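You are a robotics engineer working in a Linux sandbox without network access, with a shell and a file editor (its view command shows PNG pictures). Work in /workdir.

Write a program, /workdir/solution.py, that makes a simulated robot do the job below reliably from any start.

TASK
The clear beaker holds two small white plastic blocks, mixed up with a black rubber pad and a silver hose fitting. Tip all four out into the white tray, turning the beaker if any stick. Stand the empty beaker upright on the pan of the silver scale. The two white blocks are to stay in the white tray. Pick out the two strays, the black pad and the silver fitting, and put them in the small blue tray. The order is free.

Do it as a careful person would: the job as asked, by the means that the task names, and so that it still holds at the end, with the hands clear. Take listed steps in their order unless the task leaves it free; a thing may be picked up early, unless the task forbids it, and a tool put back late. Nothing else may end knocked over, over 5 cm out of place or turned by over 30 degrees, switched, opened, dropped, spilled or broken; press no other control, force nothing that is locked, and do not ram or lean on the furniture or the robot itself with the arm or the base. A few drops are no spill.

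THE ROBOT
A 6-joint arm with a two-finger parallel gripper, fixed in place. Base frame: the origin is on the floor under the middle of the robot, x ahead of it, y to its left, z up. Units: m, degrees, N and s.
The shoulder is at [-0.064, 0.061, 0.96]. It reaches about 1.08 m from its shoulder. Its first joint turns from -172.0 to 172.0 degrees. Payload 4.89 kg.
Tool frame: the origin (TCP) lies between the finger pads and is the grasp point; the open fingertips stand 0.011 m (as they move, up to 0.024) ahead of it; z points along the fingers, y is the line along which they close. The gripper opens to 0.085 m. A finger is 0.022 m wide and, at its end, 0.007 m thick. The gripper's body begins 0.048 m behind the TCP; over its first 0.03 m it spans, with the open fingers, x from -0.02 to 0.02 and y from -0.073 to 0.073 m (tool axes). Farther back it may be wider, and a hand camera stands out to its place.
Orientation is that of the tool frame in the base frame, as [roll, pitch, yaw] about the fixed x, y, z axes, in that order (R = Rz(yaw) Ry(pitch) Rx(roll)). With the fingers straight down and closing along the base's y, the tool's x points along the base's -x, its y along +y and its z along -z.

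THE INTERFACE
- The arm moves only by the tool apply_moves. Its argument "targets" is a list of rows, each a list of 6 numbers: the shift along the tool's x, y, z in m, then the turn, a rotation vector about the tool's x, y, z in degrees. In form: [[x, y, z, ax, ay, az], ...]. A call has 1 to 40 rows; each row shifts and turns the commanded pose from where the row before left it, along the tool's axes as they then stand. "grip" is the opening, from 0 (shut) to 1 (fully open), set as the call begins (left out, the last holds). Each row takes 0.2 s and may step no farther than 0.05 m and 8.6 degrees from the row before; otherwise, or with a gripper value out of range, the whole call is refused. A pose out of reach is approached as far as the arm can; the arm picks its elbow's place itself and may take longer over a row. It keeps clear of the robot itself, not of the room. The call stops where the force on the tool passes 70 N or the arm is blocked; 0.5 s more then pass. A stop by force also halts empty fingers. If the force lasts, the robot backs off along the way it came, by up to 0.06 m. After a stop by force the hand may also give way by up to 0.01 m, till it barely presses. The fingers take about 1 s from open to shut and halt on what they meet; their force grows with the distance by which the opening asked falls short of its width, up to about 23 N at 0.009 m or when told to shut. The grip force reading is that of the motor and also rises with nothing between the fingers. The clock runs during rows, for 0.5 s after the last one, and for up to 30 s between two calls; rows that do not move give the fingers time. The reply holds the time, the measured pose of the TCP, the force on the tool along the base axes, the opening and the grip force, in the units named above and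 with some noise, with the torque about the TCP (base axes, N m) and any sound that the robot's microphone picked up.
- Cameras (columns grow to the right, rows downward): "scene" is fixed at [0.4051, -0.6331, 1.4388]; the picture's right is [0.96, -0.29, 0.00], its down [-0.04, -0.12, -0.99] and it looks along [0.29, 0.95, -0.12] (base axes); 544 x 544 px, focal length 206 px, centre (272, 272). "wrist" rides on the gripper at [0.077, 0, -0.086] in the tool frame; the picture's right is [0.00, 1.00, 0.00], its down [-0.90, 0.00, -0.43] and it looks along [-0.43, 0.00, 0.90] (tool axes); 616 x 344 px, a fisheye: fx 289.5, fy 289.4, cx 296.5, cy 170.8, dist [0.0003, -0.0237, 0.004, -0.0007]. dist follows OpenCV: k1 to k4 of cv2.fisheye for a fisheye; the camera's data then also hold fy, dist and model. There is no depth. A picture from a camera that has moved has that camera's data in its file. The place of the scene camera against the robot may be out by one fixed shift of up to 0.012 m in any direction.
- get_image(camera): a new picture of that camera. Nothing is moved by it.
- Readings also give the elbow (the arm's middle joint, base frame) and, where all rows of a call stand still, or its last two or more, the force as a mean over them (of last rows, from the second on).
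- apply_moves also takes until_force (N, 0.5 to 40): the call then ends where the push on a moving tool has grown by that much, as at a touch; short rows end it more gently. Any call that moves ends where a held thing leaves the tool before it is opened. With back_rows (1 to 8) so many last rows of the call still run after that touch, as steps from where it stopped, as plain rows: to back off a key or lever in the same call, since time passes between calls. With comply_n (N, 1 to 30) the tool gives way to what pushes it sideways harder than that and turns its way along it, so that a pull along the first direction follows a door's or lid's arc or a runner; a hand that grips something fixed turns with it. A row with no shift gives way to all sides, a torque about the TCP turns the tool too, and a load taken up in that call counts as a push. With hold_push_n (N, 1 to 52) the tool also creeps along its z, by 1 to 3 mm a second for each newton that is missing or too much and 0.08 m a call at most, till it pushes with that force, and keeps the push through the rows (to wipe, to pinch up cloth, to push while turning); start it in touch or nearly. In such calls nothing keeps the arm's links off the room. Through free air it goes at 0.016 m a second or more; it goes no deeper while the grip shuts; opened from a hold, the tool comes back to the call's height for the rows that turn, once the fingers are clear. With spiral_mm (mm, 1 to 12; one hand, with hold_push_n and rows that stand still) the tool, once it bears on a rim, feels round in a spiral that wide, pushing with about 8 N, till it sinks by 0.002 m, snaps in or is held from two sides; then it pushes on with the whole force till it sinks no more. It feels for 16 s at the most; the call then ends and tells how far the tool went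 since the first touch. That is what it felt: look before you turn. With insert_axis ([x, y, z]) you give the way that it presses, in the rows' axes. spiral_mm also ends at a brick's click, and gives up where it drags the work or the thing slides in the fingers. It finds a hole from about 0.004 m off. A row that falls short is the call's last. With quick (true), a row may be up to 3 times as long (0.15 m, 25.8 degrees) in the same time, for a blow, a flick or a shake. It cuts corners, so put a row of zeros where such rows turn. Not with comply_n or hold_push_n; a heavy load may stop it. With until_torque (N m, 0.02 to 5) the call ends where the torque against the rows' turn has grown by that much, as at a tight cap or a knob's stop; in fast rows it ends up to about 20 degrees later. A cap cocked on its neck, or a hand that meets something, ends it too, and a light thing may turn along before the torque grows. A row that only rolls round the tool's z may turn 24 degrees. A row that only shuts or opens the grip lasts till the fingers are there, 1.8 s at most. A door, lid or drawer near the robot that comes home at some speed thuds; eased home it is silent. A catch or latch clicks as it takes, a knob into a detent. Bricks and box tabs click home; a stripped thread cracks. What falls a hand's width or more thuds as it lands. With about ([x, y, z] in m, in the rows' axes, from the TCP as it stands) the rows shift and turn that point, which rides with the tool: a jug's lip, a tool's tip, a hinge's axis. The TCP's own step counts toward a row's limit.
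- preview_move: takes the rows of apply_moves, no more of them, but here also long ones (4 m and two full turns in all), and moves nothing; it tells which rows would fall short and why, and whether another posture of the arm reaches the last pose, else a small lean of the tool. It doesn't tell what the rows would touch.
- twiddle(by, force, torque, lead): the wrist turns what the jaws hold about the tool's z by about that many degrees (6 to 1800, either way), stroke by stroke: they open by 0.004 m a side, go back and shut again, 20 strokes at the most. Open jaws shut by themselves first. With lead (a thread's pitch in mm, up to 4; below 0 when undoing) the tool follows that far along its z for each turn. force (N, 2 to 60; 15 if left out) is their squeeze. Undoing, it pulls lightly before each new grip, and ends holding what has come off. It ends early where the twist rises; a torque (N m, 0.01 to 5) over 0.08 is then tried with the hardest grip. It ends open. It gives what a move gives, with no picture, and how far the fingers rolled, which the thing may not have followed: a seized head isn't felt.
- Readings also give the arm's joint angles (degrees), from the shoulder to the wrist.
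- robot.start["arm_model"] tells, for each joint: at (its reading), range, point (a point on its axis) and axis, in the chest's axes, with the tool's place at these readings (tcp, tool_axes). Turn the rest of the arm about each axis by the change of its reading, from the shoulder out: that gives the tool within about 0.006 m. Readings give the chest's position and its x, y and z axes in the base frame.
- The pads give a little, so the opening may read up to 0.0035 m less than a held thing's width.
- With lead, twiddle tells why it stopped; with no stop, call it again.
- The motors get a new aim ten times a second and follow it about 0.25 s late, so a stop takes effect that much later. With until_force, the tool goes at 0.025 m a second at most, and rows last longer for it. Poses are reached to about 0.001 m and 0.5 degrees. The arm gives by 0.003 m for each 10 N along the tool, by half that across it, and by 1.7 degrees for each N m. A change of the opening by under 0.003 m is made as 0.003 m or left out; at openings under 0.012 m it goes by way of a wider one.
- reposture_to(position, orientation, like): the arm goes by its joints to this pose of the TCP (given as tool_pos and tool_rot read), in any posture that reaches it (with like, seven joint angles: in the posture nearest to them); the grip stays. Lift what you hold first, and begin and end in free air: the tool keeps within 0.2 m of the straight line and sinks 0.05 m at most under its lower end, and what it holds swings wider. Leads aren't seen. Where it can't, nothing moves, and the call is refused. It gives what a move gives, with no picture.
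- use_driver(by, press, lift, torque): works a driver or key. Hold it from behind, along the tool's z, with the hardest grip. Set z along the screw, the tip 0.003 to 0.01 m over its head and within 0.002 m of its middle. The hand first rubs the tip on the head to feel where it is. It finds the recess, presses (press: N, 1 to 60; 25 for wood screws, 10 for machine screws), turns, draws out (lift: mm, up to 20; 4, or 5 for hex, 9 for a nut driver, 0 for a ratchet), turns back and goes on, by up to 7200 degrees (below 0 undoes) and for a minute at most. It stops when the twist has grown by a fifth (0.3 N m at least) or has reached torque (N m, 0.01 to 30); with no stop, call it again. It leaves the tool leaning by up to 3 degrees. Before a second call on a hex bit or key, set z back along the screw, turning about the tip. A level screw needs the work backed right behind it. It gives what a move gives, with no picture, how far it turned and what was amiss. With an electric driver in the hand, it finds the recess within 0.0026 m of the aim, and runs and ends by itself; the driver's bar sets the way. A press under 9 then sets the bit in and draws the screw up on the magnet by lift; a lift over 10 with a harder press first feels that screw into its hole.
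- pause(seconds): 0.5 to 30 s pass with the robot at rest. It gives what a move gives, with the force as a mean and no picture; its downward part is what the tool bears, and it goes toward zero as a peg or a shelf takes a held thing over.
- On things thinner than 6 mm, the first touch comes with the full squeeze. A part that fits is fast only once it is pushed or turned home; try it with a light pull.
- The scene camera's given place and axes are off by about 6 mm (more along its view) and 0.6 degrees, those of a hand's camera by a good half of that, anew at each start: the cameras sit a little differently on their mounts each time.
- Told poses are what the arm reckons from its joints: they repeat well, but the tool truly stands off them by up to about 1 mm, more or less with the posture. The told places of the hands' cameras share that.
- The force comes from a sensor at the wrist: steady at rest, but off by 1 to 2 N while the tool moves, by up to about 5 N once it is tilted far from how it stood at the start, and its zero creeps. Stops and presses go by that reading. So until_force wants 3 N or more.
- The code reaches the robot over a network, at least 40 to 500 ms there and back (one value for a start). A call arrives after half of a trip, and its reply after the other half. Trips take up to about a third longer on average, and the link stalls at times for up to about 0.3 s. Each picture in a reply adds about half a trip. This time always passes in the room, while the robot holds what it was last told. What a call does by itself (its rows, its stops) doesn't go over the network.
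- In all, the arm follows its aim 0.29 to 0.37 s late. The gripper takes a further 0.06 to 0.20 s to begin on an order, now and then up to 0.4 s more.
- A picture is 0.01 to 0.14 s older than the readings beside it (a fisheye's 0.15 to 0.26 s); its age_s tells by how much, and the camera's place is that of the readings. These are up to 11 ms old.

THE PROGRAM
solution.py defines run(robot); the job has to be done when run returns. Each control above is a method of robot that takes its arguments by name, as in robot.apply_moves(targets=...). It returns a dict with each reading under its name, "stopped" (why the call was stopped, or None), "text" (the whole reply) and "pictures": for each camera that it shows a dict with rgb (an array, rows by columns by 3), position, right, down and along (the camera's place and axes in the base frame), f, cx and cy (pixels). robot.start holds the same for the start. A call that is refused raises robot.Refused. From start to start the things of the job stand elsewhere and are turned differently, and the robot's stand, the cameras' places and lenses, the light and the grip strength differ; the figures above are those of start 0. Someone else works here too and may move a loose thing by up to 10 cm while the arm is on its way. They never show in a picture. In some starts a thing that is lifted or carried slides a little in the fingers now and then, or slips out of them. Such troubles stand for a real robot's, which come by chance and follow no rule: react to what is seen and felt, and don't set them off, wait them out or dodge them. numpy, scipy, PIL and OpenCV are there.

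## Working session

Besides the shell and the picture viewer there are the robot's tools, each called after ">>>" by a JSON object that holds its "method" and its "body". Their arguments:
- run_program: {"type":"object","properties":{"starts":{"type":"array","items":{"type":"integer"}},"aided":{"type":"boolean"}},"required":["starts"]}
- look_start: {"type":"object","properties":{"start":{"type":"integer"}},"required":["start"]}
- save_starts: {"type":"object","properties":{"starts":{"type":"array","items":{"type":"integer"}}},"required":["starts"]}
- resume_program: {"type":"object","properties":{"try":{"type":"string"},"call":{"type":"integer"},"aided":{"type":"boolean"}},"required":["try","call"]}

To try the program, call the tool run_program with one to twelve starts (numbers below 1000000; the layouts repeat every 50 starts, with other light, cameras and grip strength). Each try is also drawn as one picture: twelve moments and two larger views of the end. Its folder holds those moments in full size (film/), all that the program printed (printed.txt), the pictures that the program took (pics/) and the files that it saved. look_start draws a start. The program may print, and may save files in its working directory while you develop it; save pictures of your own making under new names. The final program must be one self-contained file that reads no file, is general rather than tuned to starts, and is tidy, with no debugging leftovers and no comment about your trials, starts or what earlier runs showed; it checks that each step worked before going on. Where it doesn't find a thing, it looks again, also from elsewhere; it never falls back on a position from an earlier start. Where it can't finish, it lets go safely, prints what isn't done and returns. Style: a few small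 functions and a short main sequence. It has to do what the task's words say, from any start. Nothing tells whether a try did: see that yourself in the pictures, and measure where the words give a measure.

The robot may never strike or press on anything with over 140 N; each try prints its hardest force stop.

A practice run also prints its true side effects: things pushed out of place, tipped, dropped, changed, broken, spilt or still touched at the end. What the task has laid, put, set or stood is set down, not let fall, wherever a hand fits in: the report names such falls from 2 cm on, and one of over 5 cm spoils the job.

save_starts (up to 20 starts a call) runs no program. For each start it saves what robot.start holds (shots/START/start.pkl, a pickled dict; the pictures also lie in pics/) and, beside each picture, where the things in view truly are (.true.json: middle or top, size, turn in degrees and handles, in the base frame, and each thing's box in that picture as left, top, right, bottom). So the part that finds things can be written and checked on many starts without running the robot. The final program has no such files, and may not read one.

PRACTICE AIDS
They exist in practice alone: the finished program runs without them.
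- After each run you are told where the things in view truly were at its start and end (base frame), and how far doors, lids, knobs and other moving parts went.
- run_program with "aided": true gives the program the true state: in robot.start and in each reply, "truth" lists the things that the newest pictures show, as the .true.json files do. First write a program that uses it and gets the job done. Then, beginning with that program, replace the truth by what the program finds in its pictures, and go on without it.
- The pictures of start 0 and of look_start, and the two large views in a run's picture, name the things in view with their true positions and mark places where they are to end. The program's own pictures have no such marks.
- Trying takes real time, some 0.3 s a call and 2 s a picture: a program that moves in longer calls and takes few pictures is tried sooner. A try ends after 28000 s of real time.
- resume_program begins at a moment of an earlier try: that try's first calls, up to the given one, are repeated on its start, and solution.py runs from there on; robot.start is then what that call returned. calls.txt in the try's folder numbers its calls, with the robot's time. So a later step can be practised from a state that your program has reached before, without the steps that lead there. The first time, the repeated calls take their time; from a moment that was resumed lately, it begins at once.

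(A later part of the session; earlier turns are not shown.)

```bash
cd /workdir && ls && cat build.sh && wc -l src/*
```

```text
base.py
build.sh
dev.py
ev.py
exp1.py
exp2.py
exp3.py
harness.py
kin.py
lsheet.py
mkres.py
pics
probe.py
resume.py
runs
see.py
sheet.py
shots
solution.py
src
start0
t2.py
t_b3.py
t_bl.py
t_blk.py
t_blk2.py
t_blk3.py
t_blob.py
t_block.py
t_blue.py
t_blue2.py
t_bset.py
t_c2.py
t_close.py
t_cov.py
t_cres.py
t_cues.py
t_dr.py
t_drag.py
t_end.py
t_g3.py
t_g4.py
t_g5.py
t_glass.py
t_grey.py
t_grey2.py
t_hand.py
t_head.py
t_hex.py
t_hold.py
t_hold10.py
t_hold11.py
t_hold2.py
t_hold3.py
t_hold4.py
t_hold5.py
t_hold6.py
t_hold7.py
t_hold8.py
t_hold9.py
t_land.py
t_light.py
t_lost.py
t_marg.py
t_moved.py
t_obl.py
t_parts.py
t_plan.py
t_plan2.py
t_pour.py
t_s2.py
t_sc3.py
t_scale.py
t_scale_set.py
t_sim.py
t_sim2.py
t_slip.py
t_survey.py
t_survey2.py
t_survey3.py
t_sw.py
t_swing.py
t_swing2.py
t_swing3.py
t_swing4.py
t_tr.py
t_w.py
t_w2.py
t_w3.py
t_w4.py
t_w4s.py
t_w5.py
t_w6.py
t_x.py
tab.py
test_drag.py
tmp
#!/bin/bash
# build.sh final | dev | assist
cd /workdir; cat src/[a-z]_*.py > solution.py
[ "$1" = dev ] && { echo "ASSIST=False" >> solution.py; cat harness.py >> solution.py; }
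[ "$1" = assist ] && { echo "ASSIST=True" >> solution.py; cat harness.py >> solution.py; }
python -c "import solution" && wc -l solution.py
  142 src/a_arm.py
   71 src/b_see.py
  168 src/c_shapes.py
  171 src/d_parts.py
  135 src/e_eye.py
  148 src/f_beaker.py
  155 src/g_strays.py
   33 src/h_main.py
 1023 total
```

```bash
cd /workdir && cat src/a_*.py src/b_*.py src/c_*.py
```

```text
"""Tip a beaker out into the white tray, stand it on the scale and move the two strays to the blue tray.

Spots on the bench are complex numbers x + iy in the base frame; lengths are in m, angles in degrees.
"""
from collections import Counter, namedtuple
from contextlib import suppress

import cv2
import numpy as np
from scipy import ndimage, optimize
from scipy.spatial.transform import Rotation

BENCH = 0.8
PAN = BENCH + 0.018
TRAY_FLOOR = BENCH + 0.004
OPEN = 0.085
CAMERA = (0.0768, 0, -0.0859)

# The tool leans from straight down toward its heading; at roll 0 the camera trails behind it.
Pose = namedtuple("Pose", "spot z heading lean roll", defaults=(0, 0))


class Trouble(Exception):
    """A step did not work."""


def cis(angle):
    return np.exp(1j * np.radians(angle))


def wrap(angle, period=360):
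    return (angle + period / 2) % period - period / 2


def frame(pose):
    turn = Rotation.from_euler("ZYZ", [pose.heading, 180 - pose.lean, pose.roll], degrees=True)
    return np.array([pose.spot.real, pose.spot.imag, pose.z]), turn


def placing(point, pose):
    """The tool pose that brings a point of the tool frame, not the TCP, to the pose's place."""
    x, y, z = frame(pose)[1].apply(point)
    return pose._replace(spot=pose.spot - complex(x, y), z=pose.z - z)


def raised(pose, height, shift=0):
    return pose._replace(spot=pose.spot + shift, z=pose.z + height)


# ---------------------------------------------------------------- moving

class Arm:
    def __init__(self, robot):
        self.robot, self.reading = robot, robot.start
        self.column = complex(*robot.start["arm_model"]["point"][0][:2])
        self.shoulder = robot.start["chest position"][2]
        (x, y, z), joints = robot.start["tool_pos"], robot.start["joint angles"]
        heading = self.bearing(complex(x, y))
        self.pose = Pose(complex(x, y), z, heading, 0, heading + joints[-1] - joints[0])
        self.taken = None  # the pose at which the small part in the fingers was picked up

    @property
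    def width(self):
        return self.reading["width"]

    @property
    def has_beaker(self):
        return 0.05 < self.width < 0.08

    def measured(self):
        return np.array(self.reading["tool_pos"]), Rotation.from_euler("xyz", self.reading["tool_rot"], degrees=True)

    def bearing(self, spot):
        return np.angle(spot - self.column, deg=True)

    def radius(self, spot):
        return abs(spot - self.column)

    def least_lean(self, poses):
        """The first of these poses at which the arm is neither stretched straight nor turned back to the robot."""
        for pose in poses:
            wrist = placing((0, 0, 0.242), pose)
            stretch = np.hypot(self.radius(wrist.spot) - 0.1, wrist.z - self.shoulder)
            if stretch < 0.8 and abs(self.bearing(wrist.spot)) < 100:
                return pose
        raise Trouble("it is out of reach")

    def path(self, poses, pace):
        """Small steps through the poses, on arcs round the robot's column."""
        def polar(pose):
            return np.array([self.radius(pose.spot), self.bearing(pose.spot), *pose[1:]])
        steps = [self.pose]
        for pose in poses:
            a, b = polar(steps[-1]), polar(pose)
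            d = abs(b - a)
            length = np.linalg.norm([d[0], max(a[0], b[0]) * np.radians(d[1]), d[2]])
            count = int(max(length / 0.04, d[3:].sum() / 7.5) / pace) + 1
            steps += [Pose(self.column + r * cis(t), *rest) for r, t, *rest in np.linspace(a, b, count + 1)[1:]]
        return steps

    def rows(self, steps):
        frames = [self.measured(), *map(frame, steps)]
        return [[*r.inv().apply(q - p).tolist(), *(r.inv() * s).as_rotvec(degrees=True).tolist()]
                for (p, r), (q, s) in zip(frames, frames[1:])]

    def reaches(self, poses):
        return "every row is in reach" in self.robot.preview_move(targets=self.rows(self.path(poses, 4))[:40])["text"]

    def follow(self, steps, **options):
        """Runs the steps and tells whether the tool got to the last one."""
        rows = self.rows(steps)
        for first in range(0, len(rows), 40):
            self.reading = self.robot.apply_moves(targets=rows[first:first + 40], **options)
            if self.reading["stopped"]:
                break
        position, turn = self.measured()
        misses = [np.linalg.norm(p - position) + 0.3 * (turn.inv() * r).magnitude() for p, r in map(frame, steps)]
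        arrived = not self.reading["stopped"] and misses[-1] < 0.015
        nearest = steps[int(np.argmin(misses))]
        self.pose = steps[-1] if arrived else nearest._replace(spot=complex(*position[:2]), z=position[2])
        return arrived

    def go(self, *poses, pace=1.0):
        if not self.follow(self.path(poses, pace)):
            raise Trouble(self.reading["stopped"] or "the arm fell short")

    def feel(self, *poses, pace=0.07):
        """Creeps through the poses; False if a touch ended the move."""
        return self.follow(self.path(poses, pace), until_force=4)

    def travel(self, pose, height=None):
        """Up to a clear height, across and down; a small part is carried just over the white tray's rim."""
        height = height or BENCH + (0.072 if self.width < 0.05 else 0.17)
        self.go(*(p._replace(z=max(p.z, height)) for p in (self.pose, pose)), pose)

    def grip(self, width):
        self.reading = self.robot.apply_moves(targets=[[0] * 6], grip=float(np.clip(width / OPEN, 0, 1)))
        self.taken = None

    def picture(self):
        self.reading = self.robot.apply_moves(targets=[[0] * 6])
        return self.robot.get_image(camera="wrist")["pictures"]["wrist"]


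# ---------------------------------------------------------------- seeing

def smooth(image, sigma):
    return cv2.GaussianBlur(image, (0, 0), sigma)


def disc(radius):
    size = 2 * round(radius) + 1
    return cv2.getStructuringElement(cv2.MORPH_ELLIPSE, (size, size))


def balanced(rgb):
    """The picture without its colour cast; what is overexposed stays white."""
    usable = rgb[(rgb.min(2) > 50) & (rgb.max(2) < 250)]
    neutral = rgb / np.median(usable / usable.mean(1, keepdims=True), 0)
    return np.where(rgb < 250, neutral, neutral.max(2, keepdims=True))


class View:
    """A picture of the hand camera; shift corrects the camera's place, clear marks the usable pixels."""

    def __init__(self, picture, shift, clear=None):
        self.lens, self.rgb, self.clear = picture, balanced(np.float32(picture["rgb"])), clear
        self.axes = np.array([picture["right"], picture["down"], picture["along"]])
        self.origin = np.array(picture["position"]) + shift @ self.axes

    def pixels(self, points):
        x, y, z = np.moveaxis((points - self.origin) @ self.axes.T, -1, 0)
        r = np.hypot(x, y) + 1e-9
        angle = np.arctan2(r, z)
        scale = angle * np.polyval([*self.lens["dist"][::-1], 1], np.minimum(angle, 1.5) ** 2) / r
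        return np.float32([self.lens["cx"] + self.lens["f"] * scale * x, self.lens["cy"] + self.lens["fy"] * scale * y])

    def flat(self, points):
        """The colours at a grid of points, and which of the points are in view."""
        u, v = self.pixels(points)
        rgb = cv2.remap(self.rgb, u, v, cv2.INTER_CUBIC, borderMode=cv2.BORDER_REPLICATE).clip(0)
        return rgb, cv2.remap(np.float32(self.clear), u, v, cv2.INTER_LINEAR) > 0.99


def finger_mask(light):
    dark = ndimage.binary_opening(light < 0.6 * np.median(light[150:190, 150:450]), iterations=2)
    labels = ndimage.label(dark)[0]
    return ndimage.binary_fill_holes(dark & np.isin(labels, labels[-1]))


def fingertip(light, mask, columns):
    """The pixel of a fingertip's inner corner; the columns run outward over that finger."""
    def fall(profile):
        drops = np.maximum(-np.diff(profile), 0) ** 2 + 1e-9
        return np.average(np.arange(len(drops)) + 0.5, weights=drops)
    light, mask = light[:, columns], mask[:, columns]
    top = np.argmax(mask.sum(1) >= 8)
    row = top - 5 + fall(light[top - 5:top + 6, np.flatnonzero(mask[top + 1])[2:-2]].mean(1))
    rows = np.arange(top + 4, top + 22)
    inner = [k - 4 + fall(light[r, k - 4:k + 5]) for r, k in zip(rows, np.argmax(mask[rows], 1))]
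    return columns[0] + (columns[1] - columns[0]) * np.polyval(np.polyfit(rows, inner, 1), row), row


def calibrate(pictures, position, turn):
    """The camera's shift on its mount and its free pixels, from the open fingers in these pictures."""
    light = smooth(np.float32(np.max([p["rgb"].mean(2) for p in pictures], 0)), 0.7)
    mask = finger_mask(light)
    middle = round(pictures[-1]["cx"])
    seen = np.transpose([fingertip(light, mask, middle + side * np.arange(60, 140)) for side in (-1, 1)])
    tips = position + turn.apply([[0.009, -OPEN / 2, 0.011], [0.009, OPEN / 2, 0.011]])
    fit = optimize.least_squares(lambda s: np.float64(View(pictures[-1], s - 0.1).pixels(tips) - seen).ravel(),
                                 np.full(3, 0.1), diff_step=1e-3)
    return fit.x - 0.1, ~ndimage.binary_dilation(mask, iterations=3)


# Features of a flattened picture. Those with a direction are complex numbers along the normal;
# where its sign means nothing, the normal is squared.

def shade(rgb):
    return np.log(rgb.mean(2) + 20)


def blueness(rgb):
    return (rgb[..., 2] - rgb[..., 0]) / (rgb[..., 2] + rgb[..., 0] + 30)


def colourless(rgb, least):
    return (rgb.min(2) > least) & (np.ptp(rgb, axis=2) < 0.3 * rgb.max(2))


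def slope(image, cell, faint):
    image = smooth(image, max(0.8, 0.0007 / cell))
    rise = (cv2.Sobel(image, -1, 1, 0) + 1j * cv2.Sobel(image, -1, 0, 1)) / 8
    return rise / np.hypot(abs(rise), faint)


def lines(image, cell, width):
    """Bright lines up to this wide."""
    image = smooth(image, max(0.5, 0.15 * width / cell))
    thin = cv2.morphologyEx(image, cv2.MORPH_TOPHAT, disc(max(2, width / cell)))
    thin = smooth(thin, max(0.8, 0.3 * width / cell))
    xx, yy, xy = (cv2.Sobel(thin, -1, *order) for order in ((2, 0), (0, 2), (1, 1)))
    normal = yy - xx - 2j * xy
    return normal / (abs(normal) + 1e-6) * thin ** 2 / (thin ** 2 + 0.03 ** 2) * (xx + yy < 0)


def patches(image, cell, width, low, high):
    """Patches up to this wide, from 0 where they stand out by low to 1 where they do by high."""
    image = smooth(image, max(0.6, 0.0005 / cell))
    size = 2 * round(width / cell / 2) + 1
    return np.clip((cv2.morphologyEx(image, cv2.MORPH_TOPHAT, np.ones((size, size))) - low) / (high - low), 0, 1)


def plain(rgb, cell):
    """Where no dark or coloured patch is near; thin lines don't count."""
    image = cv2.morphologyEx(np.log(rgb.min(2) + 20), cv2.MORPH_CLOSE, disc(0.004 / cell))
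    return 1 - cv2.dilate(patches(-image, cell, 0.05, 0.3, 0.6), disc(0.03 / cell))


FEATURES = {  # name: (power of the normal, function of the picture and its cell size)
    "pale": (0, lambda rgb, cell: colourless(rgb, 70)),
    "steel": (0, lambda rgb, cell: colourless(rgb, 45)),
    "glare": (0, lambda rgb, cell: rgb.min(2) > 245),
    "plain": (0, plain),
    "blue": (0, lambda rgb, cell: (blueness(rgb) > 0.18) & (rgb[..., 2] > 100)),
    "black": (0, lambda rgb, cell: patches(-shade(rgb), cell, 0.024, 0.3, 0.8)),
    "collar": (0, lambda rgb, cell: patches(blueness(rgb), cell, 0.016, 0.1, 0.25)),
    "mark": (0, lambda rgb, cell: patches(-shade(rgb), cell, 0.024, 0.05, 0.3)),
    "blank": (0, lambda rgb, cell: 1 - patches(-shade(rgb), cell, 0.024, 0.05, 0.3)),
    "bright edge": (1, lambda rgb, cell: slope(shade(rgb), cell, 0.005)),
    "dark edge": (1, lambda rgb, cell: slope(-shade(rgb), cell, 0.04)),
    "edge": (2, lambda rgb, cell: slope(shade(rgb), cell, 0.012) ** 2),
    "blue edge": (1, lambda rgb, cell: slope(blueness(rgb), cell, 0.02)),
    "dark line": (2, lambda rgb, cell: lines(-shade(rgb), cell, 0.004)),
}


def outline(length, width, radius, centre=0):
    """Points round a rectangle with rounded corners, and their inward normals."""
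    a, b, points, normals = length / 2 - radius, width / 2 - radius, [], []
    for k, corner in enumerate([a + 1j * b, -a + 1j * b, -a - 1j * b, a - 1j * b]):
        arc = cis(90 * (k + np.linspace(0, 1, int(radius / 0.0007) + 1, endpoint=False)))
        side, out = np.arange(0, 2 * (a, b)[k % 2], 0.001), 1j ** (k + 1)
        points += [corner + radius * arc, corner + out * (radius + 1j * side)]
        normals += [-arc, np.full(len(side), -out)]
    return centre + np.concatenate(points), np.concatenate(normals)


def area(length, width, radius=0, centre=0):
    """Points that fill a rectangle with rounded corners; their normals mean nothing."""
    step = max(0.001, min(length, width) / 16)
    x, y = np.meshgrid(*(np.linspace(step - size, size - step, round(size / step)) / 2 for size in (length, width)))
    inside = np.hypot(np.maximum(abs(x) - length / 2 + radius, 0), np.maximum(abs(y) - width / 2 + radius, 0)) <= radius
    return centre + (x + 1j * y)[inside], np.ones(inside.sum())


# A shape lies at a height over its ground, looks the same again after a turn by its period, and shows
# each of its cues: (feature, points, normals, the mean support that counts as full). Fingers keep off its body.
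Shape = namedtuple("Shape", "name height period cues body", defaults=[None])
Found = namedtuple("Found", "spot yaw score shape ground", defaults=[BENCH])

BEAKER = Shape("beaker", 0.094, 1, [
    ("dark line", *outline(0.069, 0.069, 0.0345), 1), ("pale", *area(0.069, 0.069, 0.0345), 0.6)])
RIM = np.c_[outline(0.141, 0.121, 0.009), np.multiply(outline(0.129, 0.109, 0.005), [[1], [-1]])]  # its two sides
WHITE_TRAY = Shape("white tray", 0.035, 180, [("bright edge", *RIM, 1), ("pale", *area(0.136, 0.116), 1)],
                   np.r_[outline(0.134, 0.114, 0.004)[0], outline(0.14, 0.12, 0.004)[0]])
BLUE_TRAY = Shape("blue tray", 0.012, 180, [
    ("blue edge", *outline(0.06, 0.1, 0.008), 1), ("blue", *area(0.06, 0.1), 0.6)], outline(0.06, 0.1, 0.004)[0])
SCALE = Shape("scale", 0.018, 360, [
    ("edge", *outline(0.167, 0.217, 0.018), 1), ("steel", *area(0.167, 0.217), 0.75),
    ("plain", *area(0.1, 0.1, 0, 0.005j), 0.9),
    ("mark", *area(0.026, 0.016, 0, 0.007 - 0.086j), 0.33),  # the display's digits
    ("blank", *area(0.008, 0.024, 0, 0.035 - 0.086j), 0.9),
    ("mark", *area(0.016, 0.016, 0.008, 0.055 - 0.086j), 0.6)])  # the tare button


def evidence(views, features, centre, count, cell, z):
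    """Feature maps of a level square round the centre, each point taken from its nearest views."""
    steps = np.arange(-count, count + 1) * cell
    x, y = np.meshgrid(centre.real + steps, centre.imag + steps)
    points = np.dstack([x, y, np.full_like(x, z)])
    sums, weights = dict.fromkeys(features, 0), 1e-9
    for view in views:
        rgb, seen = view.flat(points)
        weight = ndimage.minimum_filter(seen, 5) / np.sum((points - view.origin) ** 2, -1) ** 6
        weights = weights + weight
        for name in features:
            sums[name] = sums[name] + weight * FEATURES[name][1](rgb, cell)
    return x + 1j * y, {name: np.complex64(sums[name] / weights) for name in features}


def turned(cue, yaw, cell):
    feature, points, normals, full = cue
    return points * cis(yaw) / cell, (normals * cis(yaw)) ** FEATURES[feature][0] / (len(points) * full)


def score_map(maps, shape, yaw, cell, margin):
    score = 1
    for cue in shape.cues:
        offsets, weights = turned(cue, yaw, cell)
        kernel = np.zeros((2 * margin + 1, 2 * margin + 1), np.complex64)
        np.add.at(kernel, (np.int32(offsets.imag + margin + 0.5), np.int32(offsets.real + margin + 0.5)), weights)
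        support = sum(cv2.filter2D(part(maps[cue[0]]).copy(), -1, smooth(part(kernel).copy(), 0.6))
                      for part in (np.real, np.imag) if part(kernel).any())
        score = score * np.clip(support, 0, 1)
    return score


def refine(maps, shape, column, row, yaw, cell):
    """The best pose near this one (in cells and degrees), and its score."""
    def misfit(pose):
        score = 1
        for cue in shape.cues:
            offsets, weights = turned(cue, pose[2], cell)
            values = ndimage.map_coordinates(maps[cue[0]], [pose[1] + offsets.imag, pose[0] + offsets.real], order=1)
            score *= np.clip(np.vdot(weights, values).real, 0, 1)
        return -score
    start = np.array([column, row, yaw], float)
    fit = optimize.minimize(misfit, start, method="Nelder-Mead",
                            options={"initial_simplex": [start, *(start + np.diag([1, 1, 2]))], "xatol": 0.05})
    return *fit.x, -fit.fun


def best_first(sights):
    return sorted(sights, key=lambda found: -found.score)


def match(views, shape, centre, radius, cell, ground=BENCH, allowed=lambda spots: True):
    """The likeliest places of a shape within the radius round the centre, the best first."""
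    size = max(abs(cue[1]).max() for cue in shape.cues)
    margin = int(size / cell) + 3
    spots, maps = evidence(views, {cue[0] for cue in shape.cues}, centre, int(radius / cell) + margin, cell,
                           ground + shape.height)
    best, yaws, within = np.zeros(spots.shape), np.zeros(spots.shape), (abs(spots - centre) < radius) & allowed(spots)
    for yaw in np.arange(0, shape.period, np.clip(0.4 / size, 3, 12)):
        score = score_map(maps, shape, yaw, cell, margin) * within
        yaws[score > best], best = yaw, np.maximum(best, score)
    peaks = np.argwhere((best == ndimage.maximum_filter(best, margin)) & (best > 0))
    fits = [refine(maps, shape, column, row, yaws[row, column], cell)
            for row, column in sorted(peaks, key=lambda peak: -best[tuple(peak)])[:6]]
    return best_first(Found(spots[0, 0] + cell * complex(x, y), yaw, score, shape, ground) for x, y, yaw, score in fits)
```

```bash
cd /workdir && cat src/d_*.py src/e_*.py
```

```text
# The small parts, lying and standing. The x of a lying stray runs along its axis. A fitting that stands
# on its collar shows as a faint hexagon from above, and as a crescent of that collar from the side.
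# Of a block in glare only the corner on its shaded side shows.
ROUND, UPRIGHT = area(0.014, 0.014, 0.007), area(0.017, 0.017, 0.0085)[0]
FLAT, ARC = 0.007 + 1j * np.linspace(-0.003, 0.003, 7), cis(np.linspace(-70, 70, 21))
HEXAGON = [("edge", np.r_[FLAT, -FLAT] * cis(angle), np.full(14, cis(angle)), 1.15) for angle in (0, 60, 120)]
CRESCENT = [("collar", 0.0055 * ARC, ARC, 0.8), ("dark edge", 0.007 * ARC, -ARC, 1),
            ("pale", *area(0.004, 0.008, 0, -0.005), 1.5)]
SIDE = 0.0085 + 1j * np.linspace(-0.008, 0.008, 17)
CORNER = [("dark edge", np.r_[SIDE, 1j * SIDE], np.repeat([1, 1j], 17), 0.68), ("glare", *area(0.017, 0.017), 1.12)]
FITTING = [
    Shape("fitting", 0.007, 360,
          [("collar", *area(0.003, 0.012, 0, 0.01), 0.6), ("black", *area(0.01, 0.011, 0, 0.003), 0.8),
           ("dark edge", *outline(0.014, 0.0125, 0.001, 0.0045), 1)], area(0.0235, 0.0165)[0]),
    Shape("fitting", 0.023, 1, [("collar", *area(0.013, 0.013, 0.0065), 1)], UPRIGHT),
    Shape("fitting", 0.023, 60, [*HEXAGON, ("pale", *ROUND, 0.9)], UPRIGHT),
    Shape("fitting", 0.001, 360, CRESCENT, UPRIGHT)]
PAD = [
    Shape("pad", 0.006, 360,
          [("black", *area(0.008, 0.013, 0.002), 1), ("dark edge", *outline(0.009, 0.014, 0.002), 1),
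           ("edge", *outline(0.02, 0.004, 0.001, 0.0155), 0.6)],
          np.r_[area(0.01, 0.015, 0.002)[0], area(0.021, 0.004, 0, 0.015)[0]]),
    Shape("pad", 0.009, 1, [("black", *ROUND, 1.1), ("dark edge", *outline(0.014, 0.014, 0.007), 1.2)],
          area(0.015, 0.015, 0.0075)[0])]
BLOCK = [
    *(Shape("block", height, 180, [("bright edge", *outline(*size, 0.0005), 1), ("pale", *area(*size), 1)],
            area(*np.add(size, 0.001))[0]) for height, size in ((0.010, (0.018, 0.016)), (0.017, (0.017, 0.010)))),
    Shape("block", 0.011, 360, CORNER, area(0.019, 0.019)[0])]
KINDS = {"fitting": (FITTING, 0.35), "pad": (PAD, 0.5), "block": (BLOCK, 0.77)}  # with the least score
INSIDE = 0.066 + 0.056j  # half the length and width of the white tray's floor


def footprint(part):
    return part.spot + part.shape.body * cis(part.yaw)


def is_upright(part):
    return part.shape.body is UPRIGHT or part.shape.period == 1


def box_distance(points, half):
    """How far points lie outside a box round the origin; below 0 inside it."""
    x, y = abs(points.real) - half.real, abs(points.imag) - half.imag
    return np.hypot(np.maximum(x, 0), np.maximum(y, 0)) + np.minimum(np.maximum(x, y), 0)


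def within(thing, points):
    """Points in a thing's own frame."""
    return (points - thing.spot) / cis(thing.yaw)


def room_in(tray, points):
    return -box_distance(within(tray, points), INSIDE)


def lacking(names, parts):
    return list((Counter(names) - Counter(part.shape.name for part in parts)).elements())


def candidates(view, name, centre, radius, *where):
    """Where a small part may be, however it lies or stands; the likeliest first."""
    shapes, least = KINDS[name]
    return best_first(part for shape in shapes for part in match([view], shape, centre, radius, 0.0006, *where)
                      if part.score > least)


def parts_in(view, tray, names, known=()):
    """The known parts, and as many of the other named ones as show in the white tray."""
    parts = list(known)
    for name in dict.fromkeys(lacking(names, known)):
        for part in candidates(view, name, tray.spot, 0.085, TRAY_FLOOR, lambda spots: room_in(tray, spots) > 0.002):
            free = all(abs(footprint(other) - part.spot).min() > 0.002 for other in parts)
            if name in lacking(names, parts) and free and room_in(tray, footprint(part)).min() > -0.004:
                parts.append(part)
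    return parts


def covered_in(view, tray):
    """The patches of the blue tray's floor that something covers, each as the spots of its square millimetres."""
    spots = tray.spot + np.add.outer(np.arange(-44, 45) * 1j, np.arange(-24, 25)) * 0.001 * cis(tray.yaw)
    rgb = view.flat(np.dstack([spots.real, spots.imag, np.full(spots.shape, TRAY_FLOOR + 0.005)]))[0]
    red, green, blue = np.moveaxis(rgb, -1, 0)
    grey, dark = blueness(rgb) < 0.6 * np.median(blueness(rgb)), blue < 0.45 * np.median(blue)
    teal = (green - red) / (abs(blue - red) + 1)
    covered = ndimage.binary_opening(grey | dark | (teal > ndimage.median_filter(teal, 27) + 0.075))
    labels, count = ndimage.label(ndimage.binary_dilation(covered, iterations=2))
    return [patch for label in range(count) if len(patch := spots[covered & (labels == label + 1)]) > 80]


# ---------------------------------------------------------------- choosing a grip or a drag

FINGER = 0.012 + 0.011j  # its thickness above the very tip, and half its width
STROKE = 0.025  # the length of a drag
STEM = Shape("pad", 0.03, 1, [], area(0.004, 0.004, 0.002)[0])
Grip = namedtuple("Grip", "merit spot angle width opening height part")
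Drag = namedtuple("Drag", "spot angle closing opening", defaults=[0])


def obstacles_for(part, things, tall=False):
    return np.concatenate([footprint(thing) for thing in things
                           if thing is not part and (not tall or thing.shape.height > 0.015 or is_upright(thing))])


def pinches(part, obstacles, height):
    """Ways to pinch a part with the fingertips at this height; the merit is about the room that they have."""
    body = footprint(part) - part.spot
    for angle in part.yaw + np.arange(0, 180, 6):
        own, others = body / cis(angle), (obstacles - part.spot) / cis(angle)
        skew = 0 if is_upright(part) else abs(np.sin(np.radians(2 * (angle - part.yaw))))
        for aside in np.linspace(-0.024, 0.024, 33):
            between, held = (own.real[abs(own.imag - aside) < reach] for reach in (0.0125, 0.005))
            if not len(held) or np.ptp(held) < 0.9 * np.ptp(between):
                continue
            middle, width = complex((between.min() + between.max()) / 2, aside), np.ptp(between)
            flaws = 0.1 * abs(aside) + 0.15 * (width - 0.014) + 0.002 * skew + 0.12 * (height - 0.002)
            for gap in (0.002, 0.003, 0.0045):
                room = box_distance(others - middle, FINGER + width / 2 + gap).min()
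                yield Grip(min(room, gap) + 0.1 * min(room, 0.01) - flaws, part.spot + middle * cis(angle), angle,
                           width, width + 2 * gap, height, part)


def grips(part, things):
    """All grips on a part, the best first; a standing pad can be taken by its stem, over the flat things."""
    choices = list(pinches(part, obstacles_for(part, things), 0.002))
    if part.shape is PAD[1]:
        choices += pinches(part._replace(shape=STEM), obstacles_for(part, things, tall=True), 0.018)
    return sorted(choices, key=lambda grip: -grip.merit)


def best_grips(parts, things, least):
    """The best grip on each of the parts that has a good enough one."""
    best = [grips(part, things)[0] for part in parts]
    return sorted((grip for grip in best if grip.merit > least), key=lambda grip: -grip.merit)


def free_spot(grip, parts, tray):
    """Where in the tray the fingers can set a part down, as far as may be from the other parts."""
    others = np.array([part.spot for part in parts if part is not grip.part])
    spots = [spot for spot in tray.spot + area(0.08, 0.06)[0] * cis(tray.yaw)
             if box_distance((footprint(tray) - spot) / cis(grip.angle), FINGER + grip.width / 2 + 0.006).min() > 0.005]
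    return max(spots, key=lambda spot: abs(others - spot).min())


def rolls(fitting, obstacles, angle):
    """Ways to roll a lying fitting with a fingertip on its round end only, for it would slip on the hexagon."""
    for along, opening in ((0.007, 0), (-0.0075, 0.016)):
        for spot in fitting.spot + along * cis(fitting.yaw) + np.arange(-0.005, 0.009, 0.001) * cis(angle):
            if box_distance((obstacles - spot) / cis(fitting.yaw), FINGER + opening / 2).min() > 0.0005:
                yield Drag(spot, angle, fitting.yaw, opening)


def off_walls(tray, spot):
    """The nearest spot at which the shut fingers keep clear of the white tray's walls."""
    local, limit = within(tray, spot), INSIDE - FINGER - 0.002 - 0.002j
    clipped = complex(np.clip(local.real, -limit.real, limit.real), np.clip(local.imag, -limit.imag, limit.imag))
    return tray.spot + clipped * cis(tray.yaw)


def drags(part, things, tray):
    """Ways to draw a part toward the tray's middle by its top, first the way that it rolls."""
    start, local = off_walls(tray, part.spot), within(tray, part.spot)
    inward = np.angle(tray.spot - part.spot, deg=True)
    rolling = inward if is_upright(part) else inward + wrap(part.yaw + 90 - inward, 180)
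    angles = [np.angle(off_walls(tray, start + STROKE * cis(angle)) - start, deg=True)
              for angle in (rolling, inward, inward + 45, inward - 45)]
    if part.shape is FITTING[0]:
        yield from list(rolls(part, obstacles_for(part, things, tall=True), angles[0]))[:1]
    along_wall = tray.yaw + 90 * (INSIDE.real - abs(local.real) < INSIDE.imag - abs(local.imag))
    yield from (Drag(start, angle, along_wall) for angle in angles)


# ---------------------------------------------------------------- finding things

# A viewpoint: the camera's height over the thing, the tool's roll and least lean, how far the thing is
# to the side, and the angle between the fingers and the line of sight.
Viewpoint = namedtuple("Viewpoint", "height roll lean aside aim", defaults=(0, 0, 0, 18))
OUT_OF_GLARE = Viewpoint(0.3, aside=-0.2)
ATTEMPTS = 5

# How far out to search for each thing, the least score that is worth a close look, and the least score there.
Search = namedtuple("Search", "shape reach likely sure")
SEARCHES = {search.shape.name: search for search in (
    Search(BLUE_TRAY, 1.12, 0.45, 0.55), Search(WHITE_TRAY, 0.93, 0.41, 0.43),
    Search(SCALE, 0.96, 0.33, 0.28), Search(BEAKER, 0.85, 0.41, 0.48))}


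class Eye:
    """Looks with the hand camera and keeps where the things were last seen."""

    def __init__(self, arm):
        self.arm, self.places = arm, {}
        self.shift = self.clear = self.last = self.first_sweep = None

    def view(self):
        picture, clear = self.arm.picture(), self.clear.copy()
        if self.arm.width < OPEN - 0.005:
            clear[185:] = False
        if self.arm.has_beaker:
            clear[:, round(picture["cx"]) - 100:round(picture["cx"]) + 100] = False
        return View(picture, self.shift, clear)

    def sweep(self):
        """Pictures of the room in front of the robot, from high up."""
        arm, pictures = self.arm, []
        arm.grip(OPEN)
        for bearing in sorted(range(-75, 76, 25), reverse=bool(arm.bearing(arm.pose.spot) > 0)):
            arm.travel(Pose(arm.column + 0.45 * cis(bearing), BENCH + 0.4, bearing, 5), BENCH + 0.3)
            pictures.append(arm.picture())
        if self.shift is None:
            self.shift, self.clear = calibrate(pictures, *arm.measured())
        return [View(picture, self.shift, self.clear) for picture in pictures]

    def look(self, spot, z, viewpoint):
        def pose(lean):
            turned = Pose(spot, z, self.arm.bearing(spot) + (10 if viewpoint.roll else 0), lean, viewpoint.roll)
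            x, y, down = frame(turned)[1].apply([-np.tan(np.radians(viewpoint.aim)), 0, 1])
            shift = viewpoint.height * complex(x, y) / down + viewpoint.aside * cis(turned.heading + 90)
            return placing(CAMERA, raised(turned, viewpoint.height, shift))
        self.arm.travel(self.arm.least_lean(map(pose, range(viewpoint.lean, 56, 5))))
        return self.view()

    def locate(self, shape, viewpoints):
        """Where a thing is now: looks where it was, then from the other viewpoints, and follows it if it has moved."""
        guess = before = self.places.pop(shape.name)
        sure = SEARCHES[shape.name].sure
        for viewpoint in viewpoints:
            for _ in range(3):
                self.last = self.look(guess.spot, guess.ground + shape.height, viewpoint)
                found = match([self.last], shape, before.spot, 0.13, 0.0015, guess.ground)
                if not found or found[0].score < 0.7 * sure:
                    break
                moved, guess = abs(found[0].spot - guess.spot) > 0.025, found[0]
                if not moved and guess.score > sure:
                    self.places[shape.name] = guess
                    return guess
                if not moved:
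                    break
        raise Trouble(f"the {shape.name} is not where it was")

    def missing(self):
        return [search for name, search in SEARCHES.items() if name not in self.places]

    def confirm(self, search, guesses):
        """Keeps the first likely guess that a close look bears out; what lies on a tray is that tray."""
        trays = [place.spot for name, place in self.places.items() if "tray" in name]
        for guess in guesses:
            if guess.score > search.likely and all(abs(guess.spot - tray) > 0.08 for tray in trays):
                self.places[guess.shape.name] = guess
                with suppress(Trouble):
                    self.locate(guess.shape, [Viewpoint(0.3), Viewpoint(0.24), OUT_OF_GLARE])
                    return

    def search_room(self):
        views = self.sweep()
        self.first_sweep = self.first_sweep or views
        for search in self.missing():
            self.confirm(search, match(views, search.shape, self.arm.column, search.reach, 0.003, BENCH,
                                       lambda spots: spots.real > -0.05))

    def search_bench(self):
        """Looks from straight above, spot by spot, over the stretch on which the other things stand."""
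        bearings = [self.arm.bearing(place.spot) for place in self.places.values()] or [-30, 30]
        row = cis(np.linspace(min(bearings), max(bearings), 6))
        spots = self.arm.column + np.r_[0.55 * row, 0.8 * row[::-1]]
        views = [self.look(spot, BENCH, Viewpoint(0.33)) for spot in spots]
        for search in self.missing():
            self.confirm(search, best_first(guess for spot, view in zip(spots, views)
                                            for guess in match([view], search.shape, spot, 0.19, 0.0015)))

    def survey(self):
        """Finds the things whose place isn't known."""
        for attempt in (self.search_room, self.search_bench):
            if self.missing():
                attempt()
        if self.missing():
            raise Trouble(f"the {self.missing()[0].shape.name} did not show")


def let_go(arm, eye):
    """Puts a held thing back where it was taken, and lifts the open hand clear."""
    if arm.has_beaker:
        arm.go(raised(arm.pose, 0.03))
        stand_beaker(arm, eye, eye.places["beaker"].spot, eye.places["beaker"].ground)
    elif arm.taken and arm.width > 0.002:
        set_down(arm, arm.taken)
    arm.go(arm.pose._replace(z=max(arm.pose.z, BENCH + 0.17)))
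    if arm.radius(arm.pose.spot) < 0.6:
        arm.go(arm.pose._replace(lean=0))  # a leaning hand would bring the wrist too near the column
    arm.grip(OPEN)


def persistent(step):
    """After a trouble the hand lets go, what went out of sight is found anew, and the step starts over."""
    def attempts(arm, eye, *args):
        for attempt in range(ATTEMPTS):
            try:
                if attempt:
                    let_go(arm, eye)
                eye.survey()
                return step(arm, eye, *args)
            except Trouble:
                if attempt == ATTEMPTS - 1:
                    raise
    return attempts
```

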